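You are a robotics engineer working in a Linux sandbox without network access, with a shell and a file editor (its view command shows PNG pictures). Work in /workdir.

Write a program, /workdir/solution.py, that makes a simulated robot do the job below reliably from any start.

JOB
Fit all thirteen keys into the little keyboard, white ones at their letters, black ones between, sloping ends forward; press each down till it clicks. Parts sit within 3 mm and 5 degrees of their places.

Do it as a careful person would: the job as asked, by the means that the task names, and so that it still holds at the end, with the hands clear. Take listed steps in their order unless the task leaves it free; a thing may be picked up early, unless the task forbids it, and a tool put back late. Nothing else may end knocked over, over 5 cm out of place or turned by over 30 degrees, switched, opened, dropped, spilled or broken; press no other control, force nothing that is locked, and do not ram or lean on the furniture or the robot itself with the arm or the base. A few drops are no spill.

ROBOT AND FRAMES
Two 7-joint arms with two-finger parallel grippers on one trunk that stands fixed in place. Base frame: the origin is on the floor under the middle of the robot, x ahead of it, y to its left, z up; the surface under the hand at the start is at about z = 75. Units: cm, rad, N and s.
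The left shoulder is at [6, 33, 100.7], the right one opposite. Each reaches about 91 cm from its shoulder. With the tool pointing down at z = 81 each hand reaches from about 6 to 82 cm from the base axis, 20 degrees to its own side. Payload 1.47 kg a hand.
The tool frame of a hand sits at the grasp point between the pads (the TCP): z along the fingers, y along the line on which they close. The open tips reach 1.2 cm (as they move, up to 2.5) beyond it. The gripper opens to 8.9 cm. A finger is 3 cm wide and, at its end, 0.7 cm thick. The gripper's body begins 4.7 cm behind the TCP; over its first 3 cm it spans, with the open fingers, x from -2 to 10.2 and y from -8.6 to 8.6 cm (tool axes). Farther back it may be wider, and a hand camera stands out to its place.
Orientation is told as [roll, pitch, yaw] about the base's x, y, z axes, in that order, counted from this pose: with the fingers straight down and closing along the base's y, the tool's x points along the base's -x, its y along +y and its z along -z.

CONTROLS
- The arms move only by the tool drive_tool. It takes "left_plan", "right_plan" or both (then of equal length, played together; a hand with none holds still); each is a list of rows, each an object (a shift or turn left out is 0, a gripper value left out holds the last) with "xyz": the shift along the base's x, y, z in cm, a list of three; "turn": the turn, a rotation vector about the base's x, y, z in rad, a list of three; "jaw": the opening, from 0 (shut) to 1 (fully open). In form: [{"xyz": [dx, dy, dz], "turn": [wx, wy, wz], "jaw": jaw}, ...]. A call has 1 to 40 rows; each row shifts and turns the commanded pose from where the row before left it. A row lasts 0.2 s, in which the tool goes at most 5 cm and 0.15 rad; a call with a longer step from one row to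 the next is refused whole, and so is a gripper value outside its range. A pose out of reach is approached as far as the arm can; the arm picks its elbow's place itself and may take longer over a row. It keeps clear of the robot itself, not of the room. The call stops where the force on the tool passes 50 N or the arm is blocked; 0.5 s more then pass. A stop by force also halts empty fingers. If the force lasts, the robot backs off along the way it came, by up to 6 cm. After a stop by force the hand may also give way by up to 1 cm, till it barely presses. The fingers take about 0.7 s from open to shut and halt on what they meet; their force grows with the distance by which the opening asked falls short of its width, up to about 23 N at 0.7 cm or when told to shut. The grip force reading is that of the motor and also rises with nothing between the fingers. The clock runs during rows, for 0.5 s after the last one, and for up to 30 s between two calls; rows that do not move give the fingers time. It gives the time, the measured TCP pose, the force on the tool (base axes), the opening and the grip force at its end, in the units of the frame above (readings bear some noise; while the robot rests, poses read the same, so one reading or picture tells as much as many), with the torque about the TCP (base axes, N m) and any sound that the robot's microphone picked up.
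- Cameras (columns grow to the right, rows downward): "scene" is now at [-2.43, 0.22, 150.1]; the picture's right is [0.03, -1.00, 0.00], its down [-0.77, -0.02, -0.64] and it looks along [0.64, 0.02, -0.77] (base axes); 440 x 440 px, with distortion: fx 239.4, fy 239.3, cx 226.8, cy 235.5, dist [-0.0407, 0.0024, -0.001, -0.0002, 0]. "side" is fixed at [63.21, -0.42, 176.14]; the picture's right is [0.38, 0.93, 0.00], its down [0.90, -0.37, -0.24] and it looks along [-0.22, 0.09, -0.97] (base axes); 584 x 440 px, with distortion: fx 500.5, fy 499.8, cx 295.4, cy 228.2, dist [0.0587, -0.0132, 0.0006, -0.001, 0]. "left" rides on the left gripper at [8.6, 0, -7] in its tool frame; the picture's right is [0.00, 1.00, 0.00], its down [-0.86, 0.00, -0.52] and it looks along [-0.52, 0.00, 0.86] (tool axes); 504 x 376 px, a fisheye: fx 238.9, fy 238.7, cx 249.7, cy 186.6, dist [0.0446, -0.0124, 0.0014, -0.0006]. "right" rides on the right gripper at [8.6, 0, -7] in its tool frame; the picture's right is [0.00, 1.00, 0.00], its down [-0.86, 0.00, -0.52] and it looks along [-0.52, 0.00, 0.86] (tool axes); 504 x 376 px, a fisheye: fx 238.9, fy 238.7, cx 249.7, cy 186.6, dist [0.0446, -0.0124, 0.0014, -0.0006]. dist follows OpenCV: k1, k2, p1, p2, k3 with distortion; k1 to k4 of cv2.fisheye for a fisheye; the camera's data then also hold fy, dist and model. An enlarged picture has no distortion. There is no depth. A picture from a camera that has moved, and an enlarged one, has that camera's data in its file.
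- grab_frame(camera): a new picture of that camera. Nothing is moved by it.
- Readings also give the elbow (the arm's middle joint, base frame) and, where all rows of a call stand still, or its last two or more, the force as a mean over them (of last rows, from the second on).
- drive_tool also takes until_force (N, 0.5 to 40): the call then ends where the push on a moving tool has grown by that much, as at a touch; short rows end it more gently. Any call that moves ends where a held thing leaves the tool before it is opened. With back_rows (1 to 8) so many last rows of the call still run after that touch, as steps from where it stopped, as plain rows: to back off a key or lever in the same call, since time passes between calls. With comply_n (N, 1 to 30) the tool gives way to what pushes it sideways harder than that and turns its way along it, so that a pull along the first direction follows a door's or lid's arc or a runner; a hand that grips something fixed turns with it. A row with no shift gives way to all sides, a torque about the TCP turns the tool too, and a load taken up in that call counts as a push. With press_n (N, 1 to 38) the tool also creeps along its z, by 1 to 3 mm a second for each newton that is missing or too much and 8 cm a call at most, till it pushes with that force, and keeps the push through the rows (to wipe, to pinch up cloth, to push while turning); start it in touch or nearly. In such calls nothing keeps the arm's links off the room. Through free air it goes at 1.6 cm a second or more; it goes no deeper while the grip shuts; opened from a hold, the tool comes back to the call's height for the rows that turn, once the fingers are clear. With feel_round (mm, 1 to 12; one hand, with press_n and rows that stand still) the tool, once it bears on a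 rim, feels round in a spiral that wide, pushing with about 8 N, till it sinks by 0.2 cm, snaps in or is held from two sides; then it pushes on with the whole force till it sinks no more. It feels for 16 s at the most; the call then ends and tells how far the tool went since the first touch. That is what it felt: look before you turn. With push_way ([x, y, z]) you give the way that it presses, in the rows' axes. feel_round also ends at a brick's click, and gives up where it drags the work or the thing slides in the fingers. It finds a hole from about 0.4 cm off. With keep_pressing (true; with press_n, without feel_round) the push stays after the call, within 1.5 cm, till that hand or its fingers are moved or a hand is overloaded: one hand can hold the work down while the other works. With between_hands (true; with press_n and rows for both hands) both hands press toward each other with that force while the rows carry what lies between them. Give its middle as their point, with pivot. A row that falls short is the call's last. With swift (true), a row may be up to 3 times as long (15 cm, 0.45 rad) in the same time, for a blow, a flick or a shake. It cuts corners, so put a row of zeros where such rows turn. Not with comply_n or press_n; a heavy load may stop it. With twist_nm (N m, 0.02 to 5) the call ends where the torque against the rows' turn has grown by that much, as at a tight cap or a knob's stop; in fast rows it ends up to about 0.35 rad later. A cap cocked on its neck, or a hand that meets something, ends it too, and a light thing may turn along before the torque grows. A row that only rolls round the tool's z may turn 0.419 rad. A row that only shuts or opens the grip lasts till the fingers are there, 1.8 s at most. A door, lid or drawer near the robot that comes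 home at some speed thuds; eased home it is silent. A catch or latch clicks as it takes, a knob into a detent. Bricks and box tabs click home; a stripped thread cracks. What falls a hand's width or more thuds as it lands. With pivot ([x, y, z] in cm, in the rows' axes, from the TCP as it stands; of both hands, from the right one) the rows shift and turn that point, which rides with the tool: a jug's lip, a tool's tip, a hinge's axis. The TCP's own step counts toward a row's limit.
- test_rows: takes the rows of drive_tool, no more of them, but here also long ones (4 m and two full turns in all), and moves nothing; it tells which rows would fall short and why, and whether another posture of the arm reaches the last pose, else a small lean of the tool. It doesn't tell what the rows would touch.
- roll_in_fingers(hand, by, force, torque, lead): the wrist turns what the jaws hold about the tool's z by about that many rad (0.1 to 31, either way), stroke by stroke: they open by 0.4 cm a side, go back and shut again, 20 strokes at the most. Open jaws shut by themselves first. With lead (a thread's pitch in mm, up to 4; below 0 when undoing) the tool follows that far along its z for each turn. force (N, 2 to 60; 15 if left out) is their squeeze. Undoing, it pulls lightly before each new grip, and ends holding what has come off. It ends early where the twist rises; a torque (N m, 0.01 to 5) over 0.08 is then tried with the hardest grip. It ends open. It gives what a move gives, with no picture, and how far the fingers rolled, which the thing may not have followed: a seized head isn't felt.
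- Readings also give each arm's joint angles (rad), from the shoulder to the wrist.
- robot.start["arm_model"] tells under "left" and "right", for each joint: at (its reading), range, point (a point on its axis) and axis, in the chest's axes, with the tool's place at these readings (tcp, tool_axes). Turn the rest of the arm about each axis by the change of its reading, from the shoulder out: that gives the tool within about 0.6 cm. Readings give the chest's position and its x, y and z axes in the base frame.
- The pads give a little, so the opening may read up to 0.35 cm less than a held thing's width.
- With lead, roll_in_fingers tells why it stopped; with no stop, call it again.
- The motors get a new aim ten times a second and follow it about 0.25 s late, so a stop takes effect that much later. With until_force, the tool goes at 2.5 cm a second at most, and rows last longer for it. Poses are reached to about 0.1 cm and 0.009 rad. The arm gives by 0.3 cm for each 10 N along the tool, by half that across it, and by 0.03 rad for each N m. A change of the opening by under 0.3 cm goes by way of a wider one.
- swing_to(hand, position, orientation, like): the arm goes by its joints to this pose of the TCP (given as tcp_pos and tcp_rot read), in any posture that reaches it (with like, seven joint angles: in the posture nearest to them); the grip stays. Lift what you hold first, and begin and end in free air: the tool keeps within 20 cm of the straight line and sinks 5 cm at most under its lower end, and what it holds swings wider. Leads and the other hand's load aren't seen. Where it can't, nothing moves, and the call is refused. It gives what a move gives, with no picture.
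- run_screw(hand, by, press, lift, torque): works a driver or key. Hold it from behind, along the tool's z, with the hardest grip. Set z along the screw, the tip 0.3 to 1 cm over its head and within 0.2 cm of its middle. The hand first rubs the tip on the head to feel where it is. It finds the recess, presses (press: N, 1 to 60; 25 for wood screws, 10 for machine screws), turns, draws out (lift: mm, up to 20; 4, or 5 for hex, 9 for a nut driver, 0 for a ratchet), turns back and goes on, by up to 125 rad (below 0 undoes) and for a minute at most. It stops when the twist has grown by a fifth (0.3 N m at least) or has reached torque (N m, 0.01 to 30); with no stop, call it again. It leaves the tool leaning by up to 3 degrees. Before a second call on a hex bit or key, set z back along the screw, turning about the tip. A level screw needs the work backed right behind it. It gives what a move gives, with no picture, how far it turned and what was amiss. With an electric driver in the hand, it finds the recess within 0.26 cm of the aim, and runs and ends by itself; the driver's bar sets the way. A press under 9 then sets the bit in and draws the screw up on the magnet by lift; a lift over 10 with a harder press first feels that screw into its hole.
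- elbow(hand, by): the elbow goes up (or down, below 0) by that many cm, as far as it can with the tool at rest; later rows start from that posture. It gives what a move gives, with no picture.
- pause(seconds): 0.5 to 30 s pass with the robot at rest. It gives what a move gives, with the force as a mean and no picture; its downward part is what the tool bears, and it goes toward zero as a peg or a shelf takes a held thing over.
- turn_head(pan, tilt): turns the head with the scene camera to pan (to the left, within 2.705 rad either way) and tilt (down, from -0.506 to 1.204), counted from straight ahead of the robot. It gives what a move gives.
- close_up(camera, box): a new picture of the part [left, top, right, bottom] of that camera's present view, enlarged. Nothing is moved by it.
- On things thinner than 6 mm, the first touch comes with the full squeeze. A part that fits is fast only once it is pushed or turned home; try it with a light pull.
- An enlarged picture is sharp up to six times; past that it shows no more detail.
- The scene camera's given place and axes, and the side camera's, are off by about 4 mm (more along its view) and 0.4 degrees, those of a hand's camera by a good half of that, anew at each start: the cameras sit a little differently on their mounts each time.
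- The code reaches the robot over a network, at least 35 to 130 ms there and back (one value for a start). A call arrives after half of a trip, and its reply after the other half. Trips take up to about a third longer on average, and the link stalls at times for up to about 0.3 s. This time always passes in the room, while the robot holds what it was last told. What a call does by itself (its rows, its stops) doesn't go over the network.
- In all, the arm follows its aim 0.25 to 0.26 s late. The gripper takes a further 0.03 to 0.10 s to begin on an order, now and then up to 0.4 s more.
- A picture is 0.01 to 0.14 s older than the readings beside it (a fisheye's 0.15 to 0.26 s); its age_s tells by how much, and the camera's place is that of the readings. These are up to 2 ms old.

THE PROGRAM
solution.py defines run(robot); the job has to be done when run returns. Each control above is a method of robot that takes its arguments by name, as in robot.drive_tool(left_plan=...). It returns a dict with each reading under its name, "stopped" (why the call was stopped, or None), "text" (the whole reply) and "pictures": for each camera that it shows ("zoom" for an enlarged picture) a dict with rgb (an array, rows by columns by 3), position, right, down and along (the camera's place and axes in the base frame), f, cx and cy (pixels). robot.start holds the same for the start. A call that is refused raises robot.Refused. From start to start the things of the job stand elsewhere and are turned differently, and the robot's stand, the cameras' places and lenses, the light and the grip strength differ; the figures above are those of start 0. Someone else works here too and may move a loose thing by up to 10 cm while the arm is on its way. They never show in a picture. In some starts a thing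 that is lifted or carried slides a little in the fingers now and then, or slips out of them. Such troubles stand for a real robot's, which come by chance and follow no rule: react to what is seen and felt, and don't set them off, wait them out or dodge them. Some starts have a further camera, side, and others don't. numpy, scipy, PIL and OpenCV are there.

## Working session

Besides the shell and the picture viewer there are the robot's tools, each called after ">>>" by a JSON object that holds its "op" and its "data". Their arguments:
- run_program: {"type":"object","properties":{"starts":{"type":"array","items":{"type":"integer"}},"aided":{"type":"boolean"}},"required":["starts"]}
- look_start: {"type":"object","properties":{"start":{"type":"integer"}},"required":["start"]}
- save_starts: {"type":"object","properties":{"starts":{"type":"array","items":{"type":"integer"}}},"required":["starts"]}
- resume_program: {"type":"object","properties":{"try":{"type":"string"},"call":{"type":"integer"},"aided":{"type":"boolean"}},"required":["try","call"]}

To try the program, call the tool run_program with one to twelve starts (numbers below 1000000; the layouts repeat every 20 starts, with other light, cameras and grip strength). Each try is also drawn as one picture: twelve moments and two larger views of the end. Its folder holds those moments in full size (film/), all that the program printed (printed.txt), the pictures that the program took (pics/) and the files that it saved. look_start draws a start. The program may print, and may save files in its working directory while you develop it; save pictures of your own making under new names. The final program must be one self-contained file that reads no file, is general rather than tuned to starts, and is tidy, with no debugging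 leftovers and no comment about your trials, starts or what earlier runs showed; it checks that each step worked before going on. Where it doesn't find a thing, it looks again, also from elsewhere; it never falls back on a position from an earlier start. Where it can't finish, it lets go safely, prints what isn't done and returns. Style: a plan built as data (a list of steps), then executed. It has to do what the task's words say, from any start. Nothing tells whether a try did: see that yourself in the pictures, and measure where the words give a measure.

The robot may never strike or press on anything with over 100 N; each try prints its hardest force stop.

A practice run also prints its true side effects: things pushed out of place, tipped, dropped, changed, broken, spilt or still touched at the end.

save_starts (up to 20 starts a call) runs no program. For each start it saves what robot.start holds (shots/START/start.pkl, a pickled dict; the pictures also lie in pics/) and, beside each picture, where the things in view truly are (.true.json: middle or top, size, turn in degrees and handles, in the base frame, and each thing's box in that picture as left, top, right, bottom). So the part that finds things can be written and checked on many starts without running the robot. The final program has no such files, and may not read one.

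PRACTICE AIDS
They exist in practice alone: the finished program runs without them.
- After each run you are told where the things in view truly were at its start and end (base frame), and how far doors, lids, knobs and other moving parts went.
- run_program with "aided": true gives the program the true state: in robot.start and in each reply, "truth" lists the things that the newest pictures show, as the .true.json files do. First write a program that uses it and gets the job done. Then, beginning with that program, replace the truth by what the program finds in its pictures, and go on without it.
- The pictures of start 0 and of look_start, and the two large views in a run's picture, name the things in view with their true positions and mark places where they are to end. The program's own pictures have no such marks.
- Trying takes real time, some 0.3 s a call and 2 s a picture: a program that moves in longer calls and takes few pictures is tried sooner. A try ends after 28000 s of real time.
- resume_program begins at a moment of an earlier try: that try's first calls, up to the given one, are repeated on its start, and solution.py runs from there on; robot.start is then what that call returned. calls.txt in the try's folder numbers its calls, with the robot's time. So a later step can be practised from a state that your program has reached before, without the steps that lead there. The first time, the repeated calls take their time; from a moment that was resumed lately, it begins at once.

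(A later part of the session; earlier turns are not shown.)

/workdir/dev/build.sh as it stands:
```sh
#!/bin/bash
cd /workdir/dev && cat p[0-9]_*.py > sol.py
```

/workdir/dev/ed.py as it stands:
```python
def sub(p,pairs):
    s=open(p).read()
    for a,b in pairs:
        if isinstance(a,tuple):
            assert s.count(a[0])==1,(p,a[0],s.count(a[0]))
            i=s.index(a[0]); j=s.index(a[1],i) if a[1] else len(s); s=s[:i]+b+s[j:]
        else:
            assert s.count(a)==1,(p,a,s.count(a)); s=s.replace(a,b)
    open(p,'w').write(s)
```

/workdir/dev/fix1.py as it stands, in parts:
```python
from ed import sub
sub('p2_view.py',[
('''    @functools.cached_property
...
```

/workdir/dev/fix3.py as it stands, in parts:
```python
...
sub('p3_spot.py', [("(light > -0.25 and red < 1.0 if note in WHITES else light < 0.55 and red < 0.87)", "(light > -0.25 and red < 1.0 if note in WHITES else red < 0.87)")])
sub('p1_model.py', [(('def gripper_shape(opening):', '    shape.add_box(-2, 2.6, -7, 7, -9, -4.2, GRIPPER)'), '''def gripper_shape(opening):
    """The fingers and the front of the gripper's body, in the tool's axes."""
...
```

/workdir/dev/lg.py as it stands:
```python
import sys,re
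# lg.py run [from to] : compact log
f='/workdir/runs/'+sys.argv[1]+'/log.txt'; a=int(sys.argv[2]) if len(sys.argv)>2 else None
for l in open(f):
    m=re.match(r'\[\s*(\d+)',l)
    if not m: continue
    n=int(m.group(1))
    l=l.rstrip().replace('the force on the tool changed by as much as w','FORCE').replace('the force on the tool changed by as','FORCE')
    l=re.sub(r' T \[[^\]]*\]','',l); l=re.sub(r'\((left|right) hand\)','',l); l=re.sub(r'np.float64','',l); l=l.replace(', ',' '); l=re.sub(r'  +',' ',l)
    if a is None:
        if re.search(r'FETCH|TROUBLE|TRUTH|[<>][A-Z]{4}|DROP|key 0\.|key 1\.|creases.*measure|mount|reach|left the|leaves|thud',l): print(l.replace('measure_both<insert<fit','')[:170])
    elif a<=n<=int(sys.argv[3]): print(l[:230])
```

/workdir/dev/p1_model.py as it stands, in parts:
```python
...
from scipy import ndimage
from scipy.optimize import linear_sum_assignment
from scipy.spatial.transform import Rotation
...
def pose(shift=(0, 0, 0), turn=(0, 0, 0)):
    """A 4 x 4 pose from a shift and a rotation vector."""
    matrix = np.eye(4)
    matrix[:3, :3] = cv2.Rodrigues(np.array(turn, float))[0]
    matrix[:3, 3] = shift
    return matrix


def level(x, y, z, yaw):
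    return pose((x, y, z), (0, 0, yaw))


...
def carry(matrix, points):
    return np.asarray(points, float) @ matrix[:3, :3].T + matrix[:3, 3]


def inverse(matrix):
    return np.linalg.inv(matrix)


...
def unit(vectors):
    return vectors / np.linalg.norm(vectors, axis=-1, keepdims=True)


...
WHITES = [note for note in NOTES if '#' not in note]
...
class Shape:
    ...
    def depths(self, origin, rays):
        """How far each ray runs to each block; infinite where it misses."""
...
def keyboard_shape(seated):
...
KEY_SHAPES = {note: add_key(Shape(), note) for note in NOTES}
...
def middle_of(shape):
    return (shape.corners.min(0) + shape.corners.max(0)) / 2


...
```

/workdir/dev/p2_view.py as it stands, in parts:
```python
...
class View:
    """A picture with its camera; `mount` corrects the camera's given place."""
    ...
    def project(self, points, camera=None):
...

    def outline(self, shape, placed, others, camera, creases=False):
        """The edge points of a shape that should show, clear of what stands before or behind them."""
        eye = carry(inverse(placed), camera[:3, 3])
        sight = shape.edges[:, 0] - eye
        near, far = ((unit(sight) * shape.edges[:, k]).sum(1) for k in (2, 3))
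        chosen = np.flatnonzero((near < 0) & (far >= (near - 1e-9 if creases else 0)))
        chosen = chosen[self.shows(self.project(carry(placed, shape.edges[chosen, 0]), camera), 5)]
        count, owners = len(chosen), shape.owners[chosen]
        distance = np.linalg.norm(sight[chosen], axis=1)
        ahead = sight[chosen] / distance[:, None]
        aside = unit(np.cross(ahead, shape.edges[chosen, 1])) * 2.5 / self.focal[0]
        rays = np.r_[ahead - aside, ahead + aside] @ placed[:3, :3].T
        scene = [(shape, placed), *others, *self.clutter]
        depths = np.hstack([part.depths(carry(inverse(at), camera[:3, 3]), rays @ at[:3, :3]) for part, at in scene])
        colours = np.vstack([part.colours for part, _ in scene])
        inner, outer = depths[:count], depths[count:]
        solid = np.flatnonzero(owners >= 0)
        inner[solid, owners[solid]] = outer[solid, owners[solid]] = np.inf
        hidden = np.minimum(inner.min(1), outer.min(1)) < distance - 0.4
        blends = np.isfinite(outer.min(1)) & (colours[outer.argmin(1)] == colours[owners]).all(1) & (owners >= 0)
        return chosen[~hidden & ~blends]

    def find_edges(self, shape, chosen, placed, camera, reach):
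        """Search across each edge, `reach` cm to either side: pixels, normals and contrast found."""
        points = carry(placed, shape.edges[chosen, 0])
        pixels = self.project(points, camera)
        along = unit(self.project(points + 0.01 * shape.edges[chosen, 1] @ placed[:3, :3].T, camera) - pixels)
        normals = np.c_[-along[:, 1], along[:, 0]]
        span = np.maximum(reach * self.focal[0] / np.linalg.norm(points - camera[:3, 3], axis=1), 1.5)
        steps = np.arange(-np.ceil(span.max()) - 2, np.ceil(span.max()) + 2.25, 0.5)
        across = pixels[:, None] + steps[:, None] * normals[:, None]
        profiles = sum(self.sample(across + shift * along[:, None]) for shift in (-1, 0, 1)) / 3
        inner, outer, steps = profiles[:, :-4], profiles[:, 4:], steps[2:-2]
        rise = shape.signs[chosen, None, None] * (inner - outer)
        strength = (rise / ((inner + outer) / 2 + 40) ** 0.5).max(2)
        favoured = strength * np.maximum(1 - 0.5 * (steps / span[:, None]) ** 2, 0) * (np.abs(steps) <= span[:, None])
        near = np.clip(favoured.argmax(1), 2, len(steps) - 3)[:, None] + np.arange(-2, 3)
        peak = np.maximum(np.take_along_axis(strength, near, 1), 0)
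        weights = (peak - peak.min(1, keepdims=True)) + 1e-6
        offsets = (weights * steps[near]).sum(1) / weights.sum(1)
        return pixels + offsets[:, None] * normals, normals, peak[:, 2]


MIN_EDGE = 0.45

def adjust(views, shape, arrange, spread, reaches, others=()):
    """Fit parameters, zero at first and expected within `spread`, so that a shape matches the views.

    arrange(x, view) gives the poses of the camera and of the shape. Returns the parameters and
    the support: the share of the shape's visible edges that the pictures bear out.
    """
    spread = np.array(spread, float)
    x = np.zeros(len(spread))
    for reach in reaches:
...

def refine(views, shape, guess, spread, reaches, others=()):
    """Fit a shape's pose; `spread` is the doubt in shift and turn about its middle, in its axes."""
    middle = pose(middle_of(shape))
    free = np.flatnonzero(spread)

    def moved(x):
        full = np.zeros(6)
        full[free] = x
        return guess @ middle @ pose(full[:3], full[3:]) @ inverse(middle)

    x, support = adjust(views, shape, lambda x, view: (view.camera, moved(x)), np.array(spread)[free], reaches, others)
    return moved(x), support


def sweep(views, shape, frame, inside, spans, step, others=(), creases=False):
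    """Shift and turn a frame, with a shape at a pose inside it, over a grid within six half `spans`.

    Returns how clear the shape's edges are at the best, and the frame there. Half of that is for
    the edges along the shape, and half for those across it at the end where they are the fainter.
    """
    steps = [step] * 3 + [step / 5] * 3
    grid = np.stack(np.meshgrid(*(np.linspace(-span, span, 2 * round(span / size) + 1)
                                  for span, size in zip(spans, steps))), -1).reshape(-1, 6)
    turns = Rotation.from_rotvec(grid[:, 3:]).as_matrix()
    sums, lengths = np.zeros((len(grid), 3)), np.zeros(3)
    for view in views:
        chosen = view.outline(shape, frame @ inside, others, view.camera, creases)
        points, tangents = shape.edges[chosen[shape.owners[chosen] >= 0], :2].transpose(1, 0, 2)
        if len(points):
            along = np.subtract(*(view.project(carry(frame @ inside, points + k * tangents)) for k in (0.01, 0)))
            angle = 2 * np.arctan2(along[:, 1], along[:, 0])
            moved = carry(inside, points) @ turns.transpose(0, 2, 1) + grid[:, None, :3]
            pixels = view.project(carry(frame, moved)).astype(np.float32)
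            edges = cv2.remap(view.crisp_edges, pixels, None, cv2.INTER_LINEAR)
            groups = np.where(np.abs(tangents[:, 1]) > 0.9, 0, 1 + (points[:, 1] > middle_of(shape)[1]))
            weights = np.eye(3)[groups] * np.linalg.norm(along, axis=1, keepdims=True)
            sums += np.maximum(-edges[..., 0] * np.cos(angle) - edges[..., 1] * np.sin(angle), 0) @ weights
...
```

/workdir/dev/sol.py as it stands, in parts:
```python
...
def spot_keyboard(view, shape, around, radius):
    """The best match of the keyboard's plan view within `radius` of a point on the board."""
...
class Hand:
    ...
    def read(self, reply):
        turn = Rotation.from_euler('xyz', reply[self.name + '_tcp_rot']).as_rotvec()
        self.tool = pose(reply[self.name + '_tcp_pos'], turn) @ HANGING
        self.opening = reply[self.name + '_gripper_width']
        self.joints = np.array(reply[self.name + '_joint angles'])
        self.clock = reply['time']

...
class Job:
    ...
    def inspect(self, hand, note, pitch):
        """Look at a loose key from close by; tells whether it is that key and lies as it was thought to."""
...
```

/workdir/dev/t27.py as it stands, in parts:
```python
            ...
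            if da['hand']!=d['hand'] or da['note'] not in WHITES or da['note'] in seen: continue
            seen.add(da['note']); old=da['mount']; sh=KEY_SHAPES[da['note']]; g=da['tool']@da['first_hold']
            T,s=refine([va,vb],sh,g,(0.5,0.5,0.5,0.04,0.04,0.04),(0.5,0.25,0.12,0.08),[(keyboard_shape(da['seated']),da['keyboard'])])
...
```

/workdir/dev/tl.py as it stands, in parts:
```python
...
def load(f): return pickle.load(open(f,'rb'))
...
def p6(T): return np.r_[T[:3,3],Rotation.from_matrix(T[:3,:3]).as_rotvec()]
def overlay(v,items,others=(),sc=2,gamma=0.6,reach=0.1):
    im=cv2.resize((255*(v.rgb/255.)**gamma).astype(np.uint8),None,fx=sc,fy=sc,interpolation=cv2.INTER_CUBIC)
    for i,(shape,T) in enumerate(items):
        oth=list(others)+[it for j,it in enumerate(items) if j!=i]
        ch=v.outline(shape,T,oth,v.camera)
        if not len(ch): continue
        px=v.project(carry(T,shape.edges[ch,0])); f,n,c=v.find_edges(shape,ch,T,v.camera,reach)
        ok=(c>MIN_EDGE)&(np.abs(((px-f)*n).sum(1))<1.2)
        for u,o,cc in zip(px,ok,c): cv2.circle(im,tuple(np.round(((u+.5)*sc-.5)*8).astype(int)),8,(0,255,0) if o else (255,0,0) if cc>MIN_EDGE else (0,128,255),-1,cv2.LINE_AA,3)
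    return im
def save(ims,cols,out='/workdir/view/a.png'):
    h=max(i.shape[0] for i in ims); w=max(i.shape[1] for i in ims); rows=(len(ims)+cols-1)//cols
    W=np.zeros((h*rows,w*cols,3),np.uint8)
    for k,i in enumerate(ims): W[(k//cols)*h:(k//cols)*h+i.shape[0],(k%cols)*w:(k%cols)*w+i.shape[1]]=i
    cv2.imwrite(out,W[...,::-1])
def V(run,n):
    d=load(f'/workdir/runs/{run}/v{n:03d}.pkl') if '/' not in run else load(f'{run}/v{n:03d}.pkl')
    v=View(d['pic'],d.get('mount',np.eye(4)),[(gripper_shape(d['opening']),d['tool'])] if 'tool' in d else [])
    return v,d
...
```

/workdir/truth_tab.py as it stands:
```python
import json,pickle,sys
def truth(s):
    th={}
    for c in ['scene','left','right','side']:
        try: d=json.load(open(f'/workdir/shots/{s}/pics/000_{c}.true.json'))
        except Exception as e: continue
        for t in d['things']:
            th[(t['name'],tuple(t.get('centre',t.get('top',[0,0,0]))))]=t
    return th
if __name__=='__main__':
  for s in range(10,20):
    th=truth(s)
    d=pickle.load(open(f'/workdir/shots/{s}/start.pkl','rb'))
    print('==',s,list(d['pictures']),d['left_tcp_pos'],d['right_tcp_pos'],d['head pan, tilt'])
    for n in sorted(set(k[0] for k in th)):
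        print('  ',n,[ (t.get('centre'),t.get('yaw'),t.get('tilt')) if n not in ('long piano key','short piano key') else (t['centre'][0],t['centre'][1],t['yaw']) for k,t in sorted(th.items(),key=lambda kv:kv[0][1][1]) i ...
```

```bash
cd /workdir/dev; python3 lg.py 015_start110 186 215 | grep -v "pic " | cut -c1-175; python3 lg.py 015_start110 298 313 | grep -v "pic " | cut -c1-175
```

```text
[186 293.9] l move<feel_to<pick 8 [31.85 32.02 79.42] [-0.003 0.002 2.876] F [0.2 0.0 -0.1] w 2.39 q [-0.6 -0.5 0.8 -0.6]
[187 295.1] l set_fingers<close_on<pick 2 [31.88 32.03 79.42] [0.004 -0.003 2.875] F [0.3 0.4 0.2] w 1.22 q [-0.6 -0.5 0.8 -0.6]
[188 297.0] l move<rise<travel 7 [31.9 31.85 85.13] [0.004 -0.003 2.875] F [-0.3 -0.5 -0.3] w 1.2 q [-0.6 -0.7 0.7 -0.6]
[189 302.4] l move<travel<bring_over_pegs 24 [39.59 -0.36 85.13] [0.0 -0.003 0.016] F [0.2 0.3 0.5] w 1.2 q [-0.2 0.3 1. -2.1]
[191 302.4] fit measure_both<bring_over_pegs<insert body 0.96 [-0.05 -0.11 -0.01 0. 0. 0.44]
[191 302.4] fit measure_both<bring_over_pegs<insert key 0.92 [ 0.07 -0.12 -0.1 3.08 -0. 1.34]
[192 303.8] l move<bring_over_pegs<insert 3 [39.71 -0.26 83.96] [0.002 0.029 -0.002] F [-0.1 -0.1 -1.2] w 1.2 q [-0.1 0.3 1. -2.1]
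[193 304.8] l move<settle<bring_over_pegs 2 [39.73 -0.28 83.53] [0.002 0.029 -0.002] F [0.3 0.8 0.1] w 1.2 q [-0.1 0.4 0.9 -2.1]
[194 306.3] l move<feel_to<bring_over_pegs 5 [39.59 -0.21 82.78] [0.002 0.028 -0.002] F [-0.2 -0.1 0.2] w 1.2 q [-0.1 0.4 0.9 -2.1]
[195 307.3] l move<settle<bring_over_pegs 2 [39.76 -0.22 82.64] [0.002 0.029 -0.002] F [0.6 0.5 -0.3] w 1.2 q [-0.1 0.4 0.9 -2.1]
[196 308.3] l move<settle<bring_over_pegs 2 [39.76 -0.23 82.66] [0.002 0.029 -0.002] F [-0.8 0.0 0.1] w 1.2 q [-0.1 0.4 0.9 -2.1]
[197 309.3] l move<settle<bring_over_pegs 2 [39.88 -0.3 82.62] [-0.007 0.038 0.009] F [0.2 0.6 -1.1] w 1.2 q [-0.1 0.4 0.9 -2.1]
[198 310.9] l move<insert<fit_next 6 [39.83 -0.35 82.27] [-0.004 0.033 0.004] F [0.4 0.0 0.8] w 1.2 q [-0.1 0.4 0.9 -2.1] stopped in row 5 : FORCEas asked; the c
[199 312.0] l move<insert<fit_next 3 [39.81 -0.34 82.27] [-0.002 0.029 0.0] F [0.2 -0.1 0.5] w 1.2 q [-0.1 0.4 0.9 -2.1] stopped in row 3 : FORCEas asked; the c
[200 313.2] l move<rise<travel 3 [39.75 -0.3 85.08] [-0.002 0.029 0.0] F [-0.3 0.6 0.0] w 1.2 q [-0.2 0.3 1. -2.1]
[201 314.1] l move<travel<bring_over_pegs 2 [39.75 -0.31 85.07] [-0.002 0.029 0.0] F [0.5 -1.1 -0.1] w 1.2 q [-0.2 0.3 1. -2.1]
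[203 314.1] fit measure_both<bring_over_pegs<insert body 0.97 [-0.05 -0.02 -0.01 0. 0. -0.01]
[203 314.1] fit measure_both<bring_over_pegs<insert key 0.8 [-0.05 0.02 0.01 2.97 -0.05 0.29]
[204 315.6] l move<bring_over_pegs<insert 3 [39.65 -0.39 83.53] [0.0 0.063 0.0] F [0.2 0.8 -0.6] w 1.2 q [-0.1 0.4 0.9 -2.1]
[205 316.5] l move<settle<bring_over_pegs 2 [39.67 -0.38 83.2] [0.0 0.063 0.0] F [0.2 0.3 -0.4] w 1.2 q [-0.1 0.4 0.9 -2.1]
[206 317.7] l move<feel_to<bring_over_pegs 4 [39.69 -0.36 82.93] [0.0 0.061 -0.007] F [0.0 -0.3 0.0] w 1.2 q [-0.1 0.4 0.9 -2.1] stopped in row 3 : FORCEas asked; the c
[207 318.9] l move<feel_to<bring_over_pegs 3 [39.73 -0.31 82.9] [0.0 0.056 -0.011] F [-0.2 -0.8 0.4] w 1.2 q [-0.1 0.4 0.9 -2.1] stopped in row 3 : FORCEas asked; the c
[208 320.1] l move<rise<travel 3 [39.74 -0.33 84.72] [-0.002 0.056 -0.009] F [0.0 -0.3 -0.8] w 1.2 q [-0.2 0.4 1. -2.1]
[209 321.1] l move<travel<bring_over_pegs 2 [39.81 -0.45 84.68] [-0.002 0.065 0.0] F [0.6 -0.3 -0.2] w 1.2 q [-0.2 0.4 1. -2.1]
[211 321.1] fit measure_both<bring_over_pegs<insert body 0.97 [ 0.01 0.03 -0. 0. 0. 0.02]
[211 321.1] fit measure_both<bring_over_pegs<insert key 0.82 [ 0. 0.05 -0.03 -0.6 0.04 -0.08]
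[212 322.7] l move<bring_over_pegs<insert 3 [39.89 -0.23 83.6] [-0.002 0.056 0.0] F [-1.1 0.9 0.2] w 1.2 q [-0.1 0.4 0.9 -2.1]
[213 323.7] l move<settle<bring_over_pegs 2 [39.88 -0.36 83.3] [-0.002 0.056 -0.002] F [0.1 -0.3 0.0] w 1.2 q [-0.1 0.4 0.9 -2.1]
[214 325.0] l move<feel_to<bring_over_pegs 4 [39.94 -0.32 82.73] [-0.002 0.056 0.0] F [0.3 0.5 0.0] w 1.2 q [-0.1 0.4 0.9 -2.1]
[215 326.0] l move<settle<bring_over_pegs 2 [39.97 -0.35 82.44] [0.0 0.058 0.0] F [-0.9 -0.4 0.1] w 1.2 q [-0.1 0.4 0.9 -2.1]
[298 410.7] l set_fingers<close_on<pick 2 [35.91 15.03 79.55] [0.0 -0.002 0.0] F [-0.6 -0.2 -0.5] w 1.25 q [-0.4 -0.1 1. -2.7]
[299 413.7] r move<park<travel 12 [32.97 -44.9 97.81] [-0.004 -0.002 -1.018] F [-0.1 -0.5 -0.4] w 0.0 q [ 0. -0.7 -0.4 -2.3]
[300 415.7] l move<rise<travel 7 [35.89 14.92 85.22] [0.0 -0.003 0.0] F [-0.1 -0.1 -0.5] w 1.25 q [-0.3 -0.3 0.9 -2.9]
[301 418.0] l move<travel<bring_over_pegs 9 [39.5 -0.39 85.29] [0.0 -0.002 0.002] F [-0.3 -0.1 0.0] w 1.25 q [-0.2 0.3 1. -2.1]
[303 418.0] fit measure_both<bring_over_pegs<insert body 0.95 [-0.08 -0.11 -0.02 0. 0. 0.46]
[303 418.0] fit measure_both<bring_over_pegs<insert key 0.74 [ 0.03 -0.05 0.23 0.61 -0.03 0.94]
[304 419.4] l move<bring_over_pegs<insert 3 [39.54 -0.22 83.83] [0.002 0.009 0.002] F [-0.2 0.7 0.6] w 1.21 q [-0.2 0.3 1. -2.1]
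[305 420.4] l move<settle<bring_over_pegs 2 [39.53 -0.22 83.52] [0.002 0.007 0.002] F [-1.0 0.3 1.2] w 1.21 q [-0.2 0.4 1. -2.1]
[306 421.4] l move<settle<bring_over_pegs 2 [39.41 -0.2 83.51] [0.002 0.007 0.002] F [0.0 0.2 1.3] w 1.21 q [-0.2 0.4 1. -2.1]
[307 422.4] l move<settle<bring_over_pegs 2 [39.42 -0.33 83.49] [0.002 0.009 0.002] F [-0.6 -0.8 -0.4] w 1.21 q [-0.2 0.4 1. -2.1]
[308 423.8] l move<feel_to<bring_over_pegs 4 [39.5 -0.34 82.73] [-0.003 0.009 0.007] F [-0.4 0.0 -0.8] w 1.21 q [-0.2 0.4 1. -2. ]
[309 424.7] l move<settle<bring_over_pegs 2 [39.55 -0.33 82.55] [-0.003 0.009 0.007] F [0.0 0.2 -1.2] w 1.21 q [-0.1 0.4 1. -2. ]
[310 426.6] l move<insert<fit_next 6 [39.57 -0.35 82.25] [-0.002 0.002 0.004] F [0.3 0.3 0.0] w 1.21 q [-0.1 0.4 0.9 -2. ] stopped in row 6 : FORCEas asked; the c
[311 428.0] l set_fingers<let_go<fit_next 2 [39.57 -0.36 82.26] [-0.002 0.002 0.004] F [0.4 0.2 1.4] w 1.81 q [-0.1 0.4 0.9 -2. ]
[312 429.1] l move<press<fit_next 3 [39.56 -0.35 83.8] [-0.002 0.002 0.004] F [-0.6 0.6 -0.1] w 1.84 q [-0.2 0.3 1. -2.1]
[313 430.1] l move<press<fit_next 2 [38.64 -0.16 83.67] [-0.002 0.002 0.012] F [-0.9 -0.6 -0.7] w 0.0 q [-0.2 0.3 1. -2.1]
```

```bash
cd /workdir/dev; python3 lg.py 015_start110 216 267 | grep -v "pic \|rise\|travel\|body" | sed 's/<bring_over_pegs//; s/stopped in row//; s/FORCEas.*/FORCE/; s/ q \[[^]]*\]//; s/measure_both<insert//' | cut -c1-130; grep "pic .*measure" ../runs/015_start110/log.txt | awk '$1+0==0' | sed -n '15,20p' | cut -c1-60
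```

```text
[216 327.2] l move<insert<fit_next 6 [39.94 -0.38 82.31] [0.004 0.056 0.0] F [-1.2 0.3 -0.7] w 1.2  3 : FORCE
[217 328.4] l move<insert<fit_next 5 [39.94 -0.36 82.31] [0.001 0.052 -0.002] F [-0.4 0.2 -0.5] w 1.2  3 : FORCE
[221 330.6] fit  key 0.78 [ 0.01 0.02 -0.02 4.04 0.01 0.1 ]
[222 332.1] l move<insert 3 [39.62 -0.46 83.31] [-0.005 0.094 -0.003] F [-0.3 0.7 0.0] w 1.2
[223 333.0] l move<settle 2 [39.52 -0.38 83.08] [-0.005 0.091 -0.004] F [0.3 1.0 0.5] w 1.2
[224 334.1] l move<feel_to 5 [39.58 -0.42 83.09] [-0.005 0.092 -0.004] F [0.0 -0.1 0.1] w 1.2  3 : FORCE
[225 335.3] l move<feel_to 5 [39.51 -0.34 83.1] [0.002 0.094 -0.004] F [0.5 1.3 1.2] w 1.2  3 : FORCE
[229 337.2] fit  key 0.77 [-0.01 -0.02 0.05 -1.09 -0. 0.05]
[230 338.6] l move<insert 3 [39.84 -0.28 83.36] [-0.007 0.087 -0.005] F [-0.1 -0.1 -0.4] w 1.2
[231 339.6] l move<settle 2 [39.83 -0.33 83.11] [0.002 0.087 -0.003] F [-0.5 -0.3 0.4] w 1.2
[232 340.6] l move<settle 2 [39.85 -0.43 83.03] [0.002 0.085 -0.003] F [0.0 -1.1 0.6] w 1.2
[233 341.5] l move<settle 2 [39.69 -0.39 83.05] [0.002 0.085 -0.003] F [0.2 0.9 -0.1] w 1.2
[234 342.7] l move<feel_to 5 [39.76 -0.47 83.01] [-0.004 0.08 -0.003] F [0.5 1.2 1.2] w 1.2  3 : FORCE
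[235 343.8] l move<feel_to 4 [39.76 -0.49 83.03] [-0.004 0.084 -0.003] F [1.4 -1.2 1.6] w 1.2  2 : FORCE
[239 345.7] fit  key 0.76 [ 0.01 0.01 0.01 -0.57 0.03 -0.17]
[240 347.1] l move<insert 3 [39.76 -0.18 83.55] [-0.004 0.079 -0.005] F [1.0 -0.8 0.0] w 1.2
[241 348.1] l move<settle 2 [39.8 -0.21 83.05] [0.003 0.079 -0.001] F [0.6 -0.9 -1.1] w 1.2
[242 349.1] l move<feel_to 4 [39.79 -0.22 83.01] [0.003 0.079 -0.003] F [-0.4 -1.1 -0.5] w 1.2  2 : FORCE
[243 350.2] l move<feel_to 4 [39.79 -0.26 82.98] [0.005 0.077 -0.003] F [0.2 0.2 0.6] w 1.2  3 : FORCE
[247 352.4] fit  key 0.81 [-0.01 -0.04 -0.03 -1.75 0.03 0.09]
[248 353.6] l move<insert 2 [40.0 -0.34 83.5] [-0.003 0.063 -0.003] F [0.8 -0.6 0.1] w 1.2
[249 354.6] l move<settle 2 [40.01 -0.33 83.27] [-0.002 0.063 -0.003] F [-0.2 0.5 -0.7] w 1.2
[250 355.9] l move<feel_to 4 [39.99 -0.3 82.63] [-0.002 0.063 -0.005] F [-1.0 -0.6 0.3] w 1.2
[251 356.9] l move<settle 2 [39.99 -0.33 82.51] [-0.002 0.063 -0.003] F [-3.1 1.1 1.8] w 1.2
[252 357.9] l move<settle 2 [39.98 -0.36 82.43] [-0.002 0.063 -0.003] F [-1.3 1.1 1.1] w 1.2
[253 358.8] l move<settle 2 [39.97 -0.37 82.39] [0.002 0.061 -0.003] F [-5.2 0.5 2.1] w 1.2
[254 360.1] l move<insert<fit_next 6 [39.97 -0.35 82.29] [0.004 0.058 -0.002] F [-0.7 1.1 0.4] w 1.25  3 : FORCE
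[255 361.1] l move<insert<fit_next 5 [39.97 -0.35 82.29] [0.004 0.058 -0.002] F [-0.7 0.0 0.6] w 1.22  2 : FORCE
[259 363.3] fit  key 0.83 [-0.01 0. -0.04 -0.95 0.02 -0. ]
[260 364.7] l move<insert 3 [39.31 -0.37 83.69] [-0.005 0.05 -0.002] F [0.6 0.4 0.4] w 1.22
[261 365.7] l move<settle 2 [39.23 -0.37 83.42] [-0.005 0.049 -0.002] F [-0.6 0.6 0.1] w 1.22
[262 366.6] l move<settle 2 [39.34 -0.39 83.4] [0.003 0.057 -0.002] F [0.5 0.7 -0.8] w 1.22
[263 368.0] l move<feel_to 4 [39.45 -0.28 82.85] [0.004 0.045 -0.002] F [0.1 0.4 3.0] w 1.22
[264 368.9] l move<settle 2 [39.56 -0.24 82.83] [-0.007 0.044 -0.003] F [-0.7 0.0 5.6] w 1.22
[265 369.9] l move<settle 2 [39.59 -0.34 82.81] [0.004 0.043 0.0] F [-1.2 1.3 7.7] w 1.24
[266 370.9] l move<settle 2 [39.6 -0.33 82.73] [0.002 0.041 -0.005] F [-1.1 0.9 9.9] w 1.24
[267 372.1] l move<insert<fit_next 6 [39.6 -0.32 82.75] [0.003 0.051 -0.002] F [0.5 1.3 2.8] w 1.24  3 : FORCE
[267 372.1] TROUBLE the key does not go onto its pegs
[190 302.4]   pic 46  look<measure_both<bring_over_pegs
[191 302.4]   pic 47 [147, 10, 340, 344] look<measure_both<b
[202 314.1]   pic 48  look<measure_both<bring_over_pegs
[203 314.1]   pic 49 [145, 3, 336, 347] look<measure_both<br
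[210 321.1]   pic 50  look<measure_both<bring_over_pegs
[211 321.1]   pic 51 [147, 1, 338, 353] look<measure_both<br
```

```bash
cd /workdir/dev; cat > t29.py <<'EOF'
from tl import *
ims=[]
for n in (46,48,52,58):
    v,d=V('015_start110',n); v2,d2=V('015_start110',n+2)
    key=d['tool']@(d2['hold'] if d2['note'] else d['hold'])
    im=overlay(v,[(KEY_SHAPES['F'],key)],[(keyboard_shape(d['seated']),d['keyboard'])],sc=2,gamma=1)
    ims.append(im[0:700,340:660])
save(ims,4)
EOF
python3 t29.py
```

```text
(no output)
```

View /workdir/view/a.png

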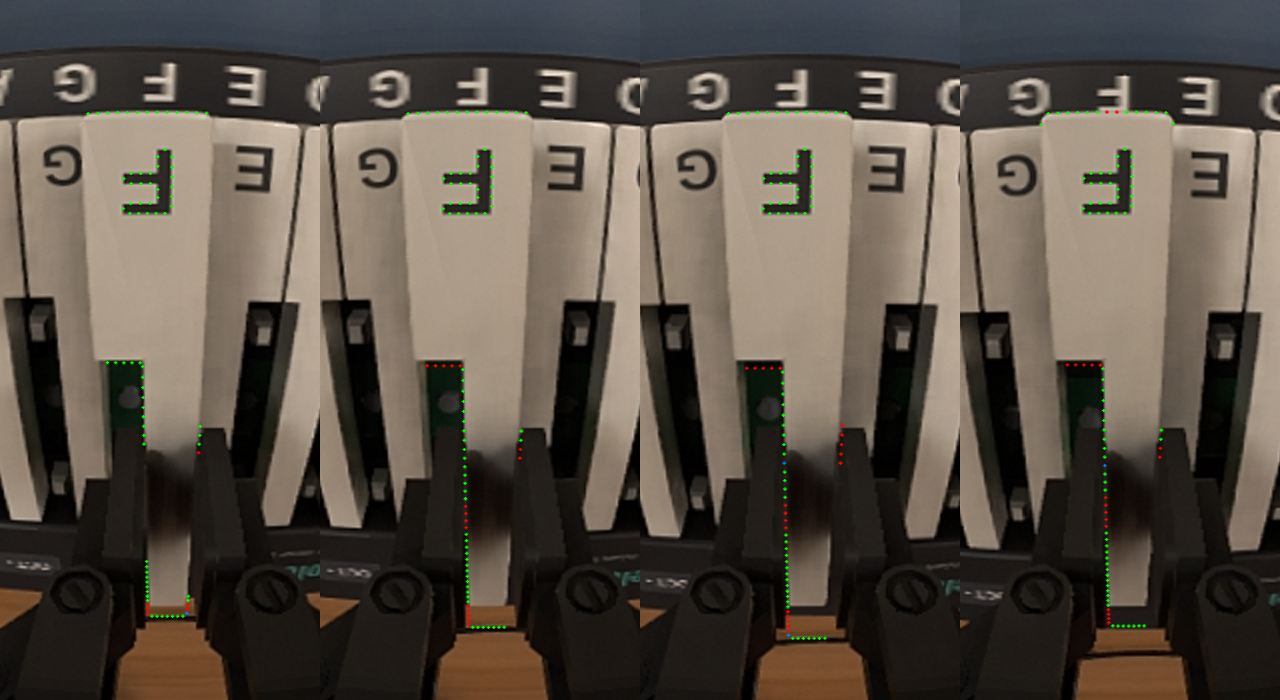

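```bash
cd /workdir/dev; cat > fix4.py <<'EOF'
from ed import sub
sub('p1_model.py', [("from scipy.optimize import linear_sum_assignment", "from scipy.optimize import least_squares, linear_sum_assignment")])
sub('p2_view.py', [
("    def outline(self, shape, placed, others, camera, creases=False):", "    def outline(self, shape, placed, others, creases=False):"),
("        eye = carry(inverse(placed), camera[:3, 3])\n        sight = shape.edges[:, 0] - eye\n", "        eye = self.camera[:3, 3]\n        sight = shape.edges[:, 0] - carry(inverse(placed), eye)\n"),
("shape.edges[chosen, 0]), camera), 5)]", "shape.edges[chosen, 0])), 5)]"),
("part.depths(carry(inverse(at), camera[:3, 3]), rays", "part.depths(carry(inverse(at), eye), rays"),
("    def find_edges(self, shape, chosen, placed, camera, reach):", "    def find_edges(self, shape, chosen, placed, reach):"),
("        pixels = self.project(points, camera)\n        along = unit(self.project(points + 0.01 * shape.edges[chosen, 1] @ placed[:3, :3].T, camera) - pixels)",
 "        pixels = self.project(points)\n        along = unit(self.project(points + 0.01 * shape.edges[chosen, 1] @ placed[:3, :3].T) - pixels)"),
("np.linalg.norm(points - camera[:3, 3], axis=1), 1.5)", "np.linalg.norm(points - self.camera[:3, 3], axis=1), 1.5)"),
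(("def adjust(views, shape, arrange", "def sweep(views"), '''def refine(views, shape, guess, spread, reaches, others=()):
    """Fit a shape's pose to the views; `spread` is the doubt in shift and turn about its middle, in its axes.

    Returns the pose and its support: the share of the shape's visible edges that the pictures bear out.
    """
    def moved(x):
        change = x * spread
        return guess @ middle @ pose(change[:3], change[3:]) @ inverse(middle)

    def misses(x):
        return np.concatenate([((view.project(carry(moved(x), points)) - pixels) * normals).sum(1)
                               for view, points, pixels, normals in matches])

    middle, x = pose(middle_of(shape)), np.zeros(6)
    for reach in reaches:
        matches, expected = [], 0
        for view in views:
            chosen = view.outline(shape, moved(x), others)
            expected += len(chosen)
            if len(chosen):
                pixels, normals, contrast = view.find_edges(shape, chosen, moved(x), reach)
                sharp = contrast > MIN_EDGE
                matches.append((view, shape.edges[chosen[sharp], 0], pixels[sharp], normals[sharp]))
        if expected < 15:
            return moved(x), 0.0
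        miss, step = misses(x), np.zeros(6)
        slopes = np.array([misses(x + nudge) - miss for nudge in np.eye(6) * 1e-3]).T * 1e3
        for tolerance in np.geomspace(max(20 * reach, 1), max(4 * reach, 0.7), 6):
            weighted = slopes.T / (1 + ((miss + slopes @ step) / tolerance) ** 2)
            step = -np.linalg.solve(weighted @ slopes + np.eye(6), weighted @ miss + x)
        x = x + step
    allowed = np.concatenate([np.full(len(points), max(1.2, view.focal[0] / 250)) for view, points, _, _ in matches])
    return moved(x), float((np.abs(misses(x)) < allowed).sum() / expected)


'''),
("view.outline(shape, frame @ inside, others, view.camera, creases)", "view.outline(shape, frame @ inside, others, creases)"),
])
sub('tl.py', [("v.outline(shape,T,oth,v.camera)", "v.outline(shape,T,oth)"), ("v.find_edges(shape,ch,T,v.camera,reach)", "v.find_edges(shape,ch,T,reach)")])
EOF
python3 fix4.py && ./build.sh && cat > t30.py <<'EOF'
# gather in-hand pictures of whites with the new calibration
from tl import *
import re,os
from scipy.optimize import least_squares
data=load('t27.pkl'); C=pose((0,6,2))
def solve(d,st=0.05,sr=0.004,pt=0.3,pr=0.004):
    def misses(x):
        kb=d['K']@level(*x[6:8],0,x[8])@C
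        e=[p6(inverse(kb)@g@pose(x[:3],x[3:6])@seen@C)/([st]*3+[sr]*3) for g,seen,s in d['S'] if s>0.9]
        return np.concatenate([x[:6]/([pt]*3+[pr]*3),*e])
    r=least_squares(misses,np.zeros(9)); return pose(r.x[:3],r.x[3:6])
M={(d['run'],d['hand']):solve(d) for d in data}; out=[]
for run in sorted({r for r,_ in M}):
    held=[int(m.group(1)) for m in re.finditer(r'pic (\d+) .*look<measure_both',open(f'/workdir/runs/{run}/log.txt').read())]
    last=None
    for a,b in zip(held[::2],held[1::2]):
        d=load(f'/workdir/runs/{run}/v{a:03d}.pkl'); first=last is None or not np.allclose(last,d['first_hold']); last=d['first_hold']
        out.append((run,a,b,d['note'],first,M[run,d['hand']]))
pickle.dump(out,open('t30.pkl','wb')); print(len(out),sum(o[3] in WHITES for o in out),sum(o[3] in WHITES and o[4] for o in out))
EOF
python3 t30.py; cat > t31.py <<'EOF'
from tl import *
import inspect,textwrap,functools
src=textwrap.dedent(inspect.getsource(View.find_edges))
new=src.replace("""    rise = shape.signs[chosen, None, None] * (inner - outer)
    strength = (rise / ((inner + outer) / 2 + 40) ** 0.5).max(2)
""","""    sg = shape.signs[chosen, None]
    inner, outer = (np.where(sg > 0, side.min(2), side.max(2)) for side in (inner, outer))
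    strength = sg * (inner - outer) / ((inner + outer) / 2 + 40) ** 0.5
""")
assert new!=src
ns=dict(vars(sol)); exec(new,ns); F={'old':View.find_edges,'new':ns['find_edges']}
kb=functools.lru_cache(None)(lambda s: keyboard_shape(set(s)))
R=[]
for run,a,b,note,first,M in load('t30.pkl'):
    if note not in WHITES: continue
    (va,d),(vb,_)=V(run,a),V(run,b)
    for v in (va,vb): v.camera=v.given@M
    sh=KEY_SHAPES[note]; g=d['tool']@d['first_hold']; body=kb(tuple(sorted(d['seated']))); mid=pose(middle_of(sh)); r={}
    for k,f in F.items():
        View.find_edges=f
        K,sk=refine([va,vb],body,d['keyboard'],(0.5,0.5,0.03,0,0,0.03),(0.5,0.25,0.12,0.08),[(sh,g)])
        T,s=refine([va,vb],sh,g,(0.05,0.4,0.2,0.04,0.005,0.008),(0.5,0.25,0.12,0.08),[(body,K)])
        r[k]=np.r_[p6(inverse(g@mid)@T@mid)*[1,1,1,100,100,100],s,sk]
    R.append((run,a,note,first,r))
pickle.dump(R,open('t31.pkl','wb'))
for k in F:
    E=np.array([r[k] for *_,first,r in R if first]); print(k,'mean',E.mean(0).round(2),'sd',E.std(0).round(2),'min',E[:,6:].min(0).round(2))
for run,a,note,first,r in R:
    if max(abs(r[k][3]) for k in F)>1.5 or max(abs(r[k][2]) for k in F)>0.15: print(run[-3:],a,note,int(first),*(r[k][[1,2,3,6]].round(2) for k in F))
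EOF
time python3 t31.py
```

```text
345 210 192
old mean [ 0.01 -0.   -0.02  0.45  0.01 -0.02  0.85  0.97] sd [0.07 0.07 0.08 2.1  0.09 0.3  0.07 0.04] min [0.65 0.52]
new mean [ 0.01 -0.   -0.03  0.33  0.01 -0.02  0.85  0.97] sd [0.07 0.07 0.07 2.03 0.09 0.29 0.07 0.04] min [0.67 0.48]
t61 341 F 1 [0.02 0.18 4.13 0.85] [ 0.01 -0.05  0.29  0.96]
t61 627 high C 1 [-0.09 -0.13  2.67  0.9 ] [-0.09 -0.13  2.7   0.89]
t62 1116 C 0 [ 0.05 -0.04  6.04  0.89] [ 0.05 -0.04  6.06  0.88]
t62 1118 C 0 [ 0.02 -0.01  5.7   0.86] [ 0.02 -0.01  5.73  0.85]
t62 1120 C 0 [ 0.02 -0.04  5.77  0.88] [ 0.02 -0.05  5.8   0.87]
t62 1122 C 0 [0.03 0.02 5.75 0.85] [0.03 0.02 5.8  0.84]
t62 1124 C 0 [ 0.   -0.02  5.64  0.87] [ 0.   -0.02  5.66  0.86]
t62 1126 C 0 [ 0.03 -0.01  5.7   0.88] [ 0.03 -0.01  5.73  0.88]
t62 1128 C 0 [ 0.02 -0.    5.47  0.89] [ 0.02 -0.    5.51  0.88]
t65 193 B 1 [ 0.05 -0.15  3.53  0.83] [ 0.05 -0.16  3.57  0.82]
t65 239 D 1 [ 0.06 -0.19  5.95  0.82] [ 0.07 -0.19  5.96  0.81]
t76 410 C 1 [-0.03 -0.19  4.49  0.79] [-0.02 -0.2   4.6   0.84]
t81 112 E 1 [-0.01  0.11  2.03  0.77] [-0.03 -0.04 -0.25  0.87]
t81 121 D 1 [-0.03  0.08  2.33  0.69] [-0.01 -0.05  0.29  0.73]
t81 127 F 1 [-0.04 -0.14  3.58  1.  ] [-0.04 -0.14  3.63  1.  ]
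t84 157 C 1 [-0.05 -0.31  7.78  0.88] [-0.05 -0.31  7.83  0.88]
t85 32 A 1 [-0.01 -0.5  23.35  0.83] [-0.   -0.51 23.48  0.83]
t87 344 D 1 [-0.    0.06  2.    0.77] [ 0.01 -0.03  0.4   0.77]
t87 353 G 1 [-0.03  0.09  2.64  0.79] [ 0.01 -0.07 -0.23  0.76]
t88 133 G 1 [ 0.04  0.2  -1.84  0.66] [ 0.04  0.2  -1.82  0.67]
t96 39 D 1 [-0.1  -0.21  6.22  0.85] [-0.1  -0.21  6.24  0.85]
t96 81 high C 1 [ 0.07 -0.2   3.48  0.85] [ 0.07 -0.2   3.53  0.84]
102 31 D 1 [-0.01  0.13  1.86  0.68] [-0.01  0.12  1.85  0.68]
102 43 F 1 [-0.02  0.21  3.36  0.78] [-0.02  0.21  3.42  0.77]
104 26 E 1 [0.07 0.11 2.47 0.87] [ 0.06 -0.07 -0.24  0.87]
108 48 G 1 [-0.03  0.09  2.76  0.75] [-0.04  0.02  0.64  0.76]
110 28 E 1 [0.02 0.16 3.95 0.89] [-0.01 -0.    0.38  0.92]
110 37 B 1 [-0.03 -0.13  3.28  0.92] [-0.03 -0.13  3.3   0.93]
110 46 F 1 [-0.15  0.12  3.14  0.91] [-0.17 -0.04 -0.14  0.94]
110 78 F 1 [-0.06  0.28  0.68  0.73] [-0.06  0.05 -1.42  0.8 ]
real	0m43.434s
user	1m20.717s
sys	0m2.090s
```

```bash
cd /workdir/dev; cat > fix5.py <<'EOF'
from ed import sub
sub('p2_view.py', [("""        inner, outer, steps = profiles[:, :-4], profiles[:, 4:], steps[2:-2]
        rise = shape.signs[chosen, None, None] * (inner - outer)
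        strength = (rise / ((inner + outer) / 2 + 40) ** 0.5).max(2)
""","""        signs = shape.signs[chosen, None]
        profiles = np.where(signs > 0, profiles.min(2), profiles.max(2))     # so that coloured things count less
        inner, outer, steps = profiles[:, :-4], profiles[:, 4:], steps[2:-2]
        strength = signs * (inner - outer) / ((inner + outer) / 2 + 40) ** 0.5
""")])
EOF
python3 fix5.py; ./build.sh; cat > t32.py <<'EOF'
from tl import *
ims=[]
want=[(a,int(b)) for a,b in (x.split(':') for x in sys.argv[1:])]
for run,a,b,note,first,M in load('t30.pkl'):
    if not any(run.endswith('t'+r) and a==n for r,n in want): continue
    (va,d),(vb,_)=V(run,a),V(run,b)
    for v in (va,vb): v.camera=v.given@M
    sh=KEY_SHAPES[note]; g=d['tool']@d['first_hold']; body=keyboard_shape(d['seated'])
    K,sk=refine([va,vb],body,d['keyboard'],(0.5,0.5,0.03,0,0,0.03),(0.5,0.25,0.12,0.08),[(sh,g)])
    T,s=refine([va,vb],sh,g,(0.05,0.4,0.2,0.04,0.005,0.008),(0.5,0.25,0.12,0.08),[(body,K)])
    ims.append(overlay(vb,[(sh,T)],[(body,K)],sc=1.6,gamma=0.8)[:,150:-150])
save(ims,len(ims))
EOF
python3 t32.py 102:31 102:43 88:133 110:78
```

```text
(no output)
```

View /workdir/view/a.png

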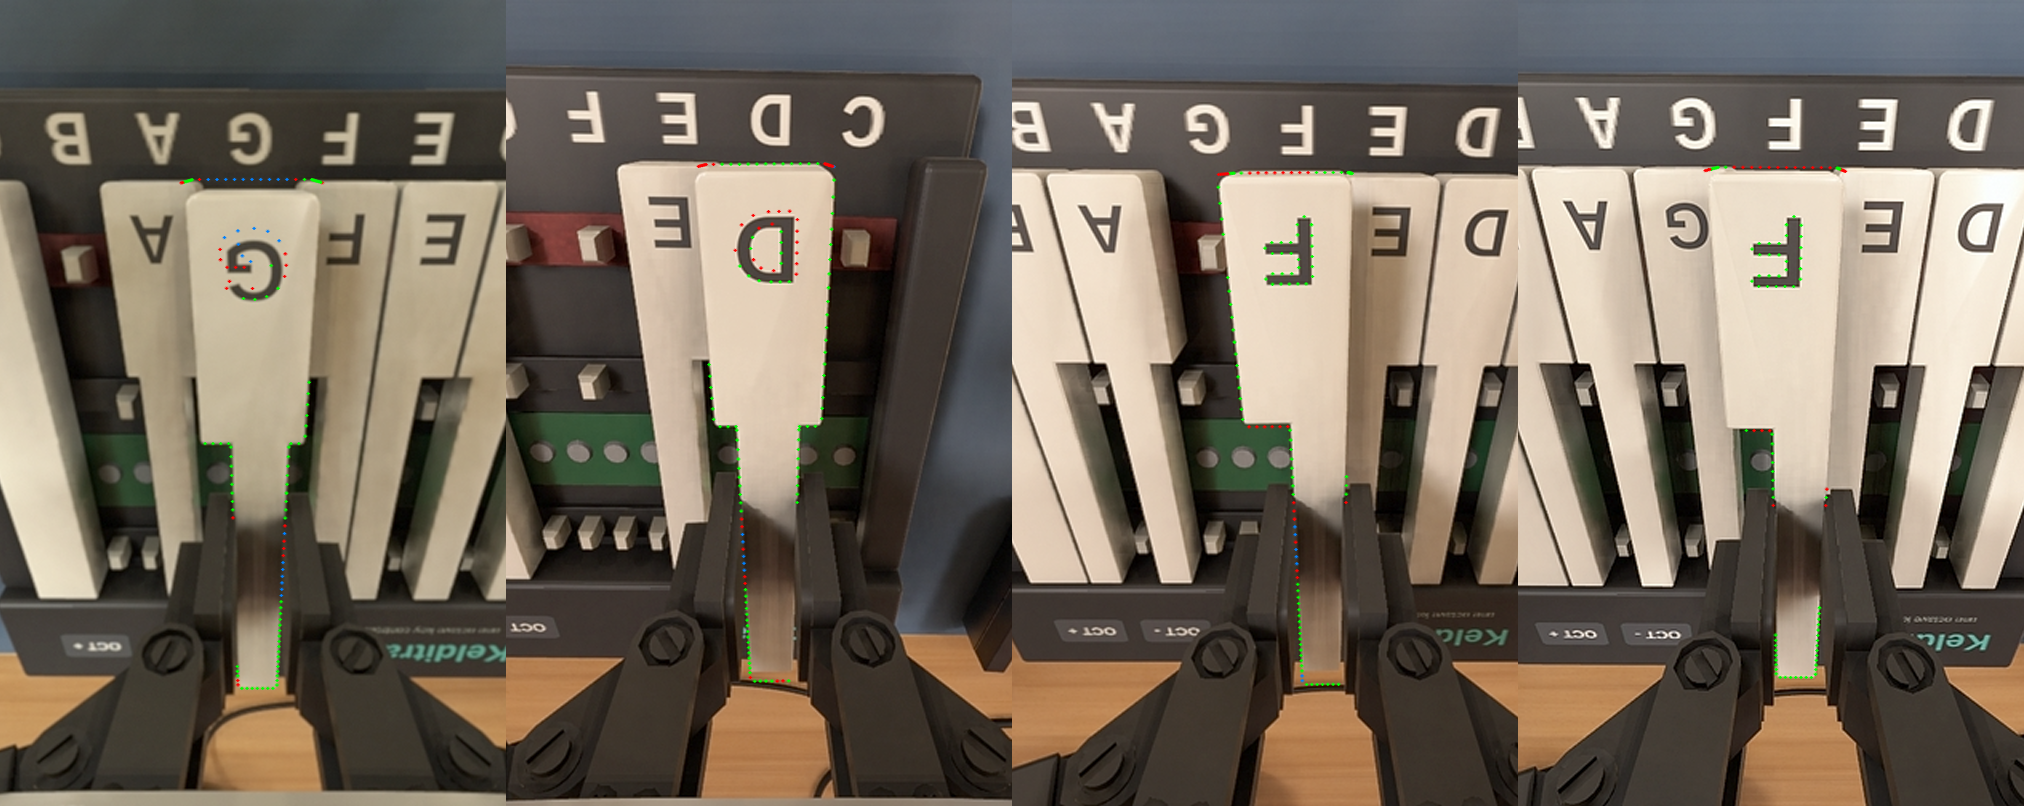

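```bash
cd /workdir/dev; cat > t33.py <<'EOF'
from tl import *
import functools
kb=functools.lru_cache(None)(lambda s: keyboard_shape(set(s)))
R=[]
for run,a,b,note,first,M in load('t30.pkl'):
    if note not in WHITES: continue
    (va,d),(vb,_)=V(run,a),V(run,b)
    for v in (va,vb): v.camera=v.given@M
    sh=KEY_SHAPES[note]; g=d['tool']@d['first_hold']; body=kb(tuple(sorted(d['seated']))); mid=pose(middle_of(sh)); r={}
    K,sk=refine([va,vb],body,d['keyboard'],(0.5,0.5,0.03,0,0,0.03),(0.5,0.25,0.12,0.08),[(sh,g)])
    sp=(0.05,0.4,0.2,0.04,0.005,0.008)
    T0,_=refine([va,vb],sh,g,(0.05,0.4,0,0,0.005,0.008),(0.5,0.25,0.12),[(body,K)])
    for k,(T,s) in dict(wide=refine([va,vb],sh,g,sp,(0.5,0.25,0.12,0.08),[(body,K)]),tight=refine([va,vb],sh,T0,sp,(0.08,0.08),[(body,K)])).items():
        r[k]=np.r_[p6(inverse(g@mid)@T@mid)*[1,1,1,100,100,100],s,sk]
    R.append((run,a,note,first,r))
pickle.dump(R,open('t33.pkl','wb'))
for run,a,note,first,r in R:
    if np.abs((r['wide']-r['tight'])[1:4]/[0.05,0.07,0.7]).max()>1 or r['wide'][7]<0.8: print(run[-3:],a,note,int(first),*(v[[1,2,3,6]].round(2) for v in r.values()),r['wide'][7].round(2))
EOF
time python3 t33.py
```

```text
t84 157 C 1 [-0.05 -0.31  7.83  0.88] [-0.05 -0.22  6.27  0.87] 0.98
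t85 32 A 1 [-0.   -0.51 23.48  0.83] [-0.01 -0.34  0.61  0.41] 0.97
t85 71 C 1 [ 0.15 -0.07  0.67  0.98] [0.16 0.04 2.41 0.99] 0.92
t85 77 G 1 [ 0.01  0.11 -1.16  0.73] [ 0.1  -0.01 -0.16  0.8 ] 0.96
t88 133 G 1 [ 0.04  0.2  -1.82  0.67] [ 0.19  0.   -0.25  0.79] 0.98
100 63 B 1 [ 0.04 -0.   -0.02  0.82] [ 0.04 -0.   -0.01  0.82] 0.48
102 31 D 1 [-0.01  0.12  1.85  0.68] [ 0.01 -0.02 -0.57  0.74] 0.99
102 43 F 1 [-0.02  0.21  3.42  0.77] [-0.02 -0.01  0.64  0.86] 0.97
real	0m28.244s
user	0m51.380s
sys	0m1.629s
```

```bash
cd /workdir/dev; cat > t34.py <<'EOF'
from tl import *
import re,os
body=keyboard_shape(set()); S=[]
for run in sorted(os.path.basename(r) for r in glob.glob('/workdir/runs/01[35]_*')):
    for n in range(2,8):
        v,d=V(run,n)
        if 'keyboard_view' not in d['where']: continue
        K=d['keyboard']; g=spot_keyboard(v,body,carry(K,(0,8.5,0)),3)[1]; sp=(1,1,1,0.02,0.02,0.05)
        s=[refine([v],body,g,sp,r)[1] for r in ((0.6,0.4,0.2,0.1),np.geomspace(0.7,0.1,8),(0.6,0.6,0.4,0.4,0.2,0.1))]+[refine([v],body,K,sp,np.geomspace(0.7,0.1,8))[1]]
        S.append(s)
        if min(s)<0.9: print(run[-3:],n,np.round(s,2),p6(inverse(K)@g)[[0,1,5]])
print(len(S),np.min(S,0))
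EOF
time python3 t34.py
```

```text
t85 2 [0.7  0.99 0.99 0.99] [ 0.894 -0.379  0.027]
107 4 [0.55 1.   1.   1.  ] [-0.046 -0.4    0.   ]
108 7 [0.61 1.   1.   1.  ] [ 0.385 -0.397  0.01 ]
120 [0.546 0.938 0.938 0.939]
real	1m4.710s
user	1m39.156s
sys	0m3.400s
```

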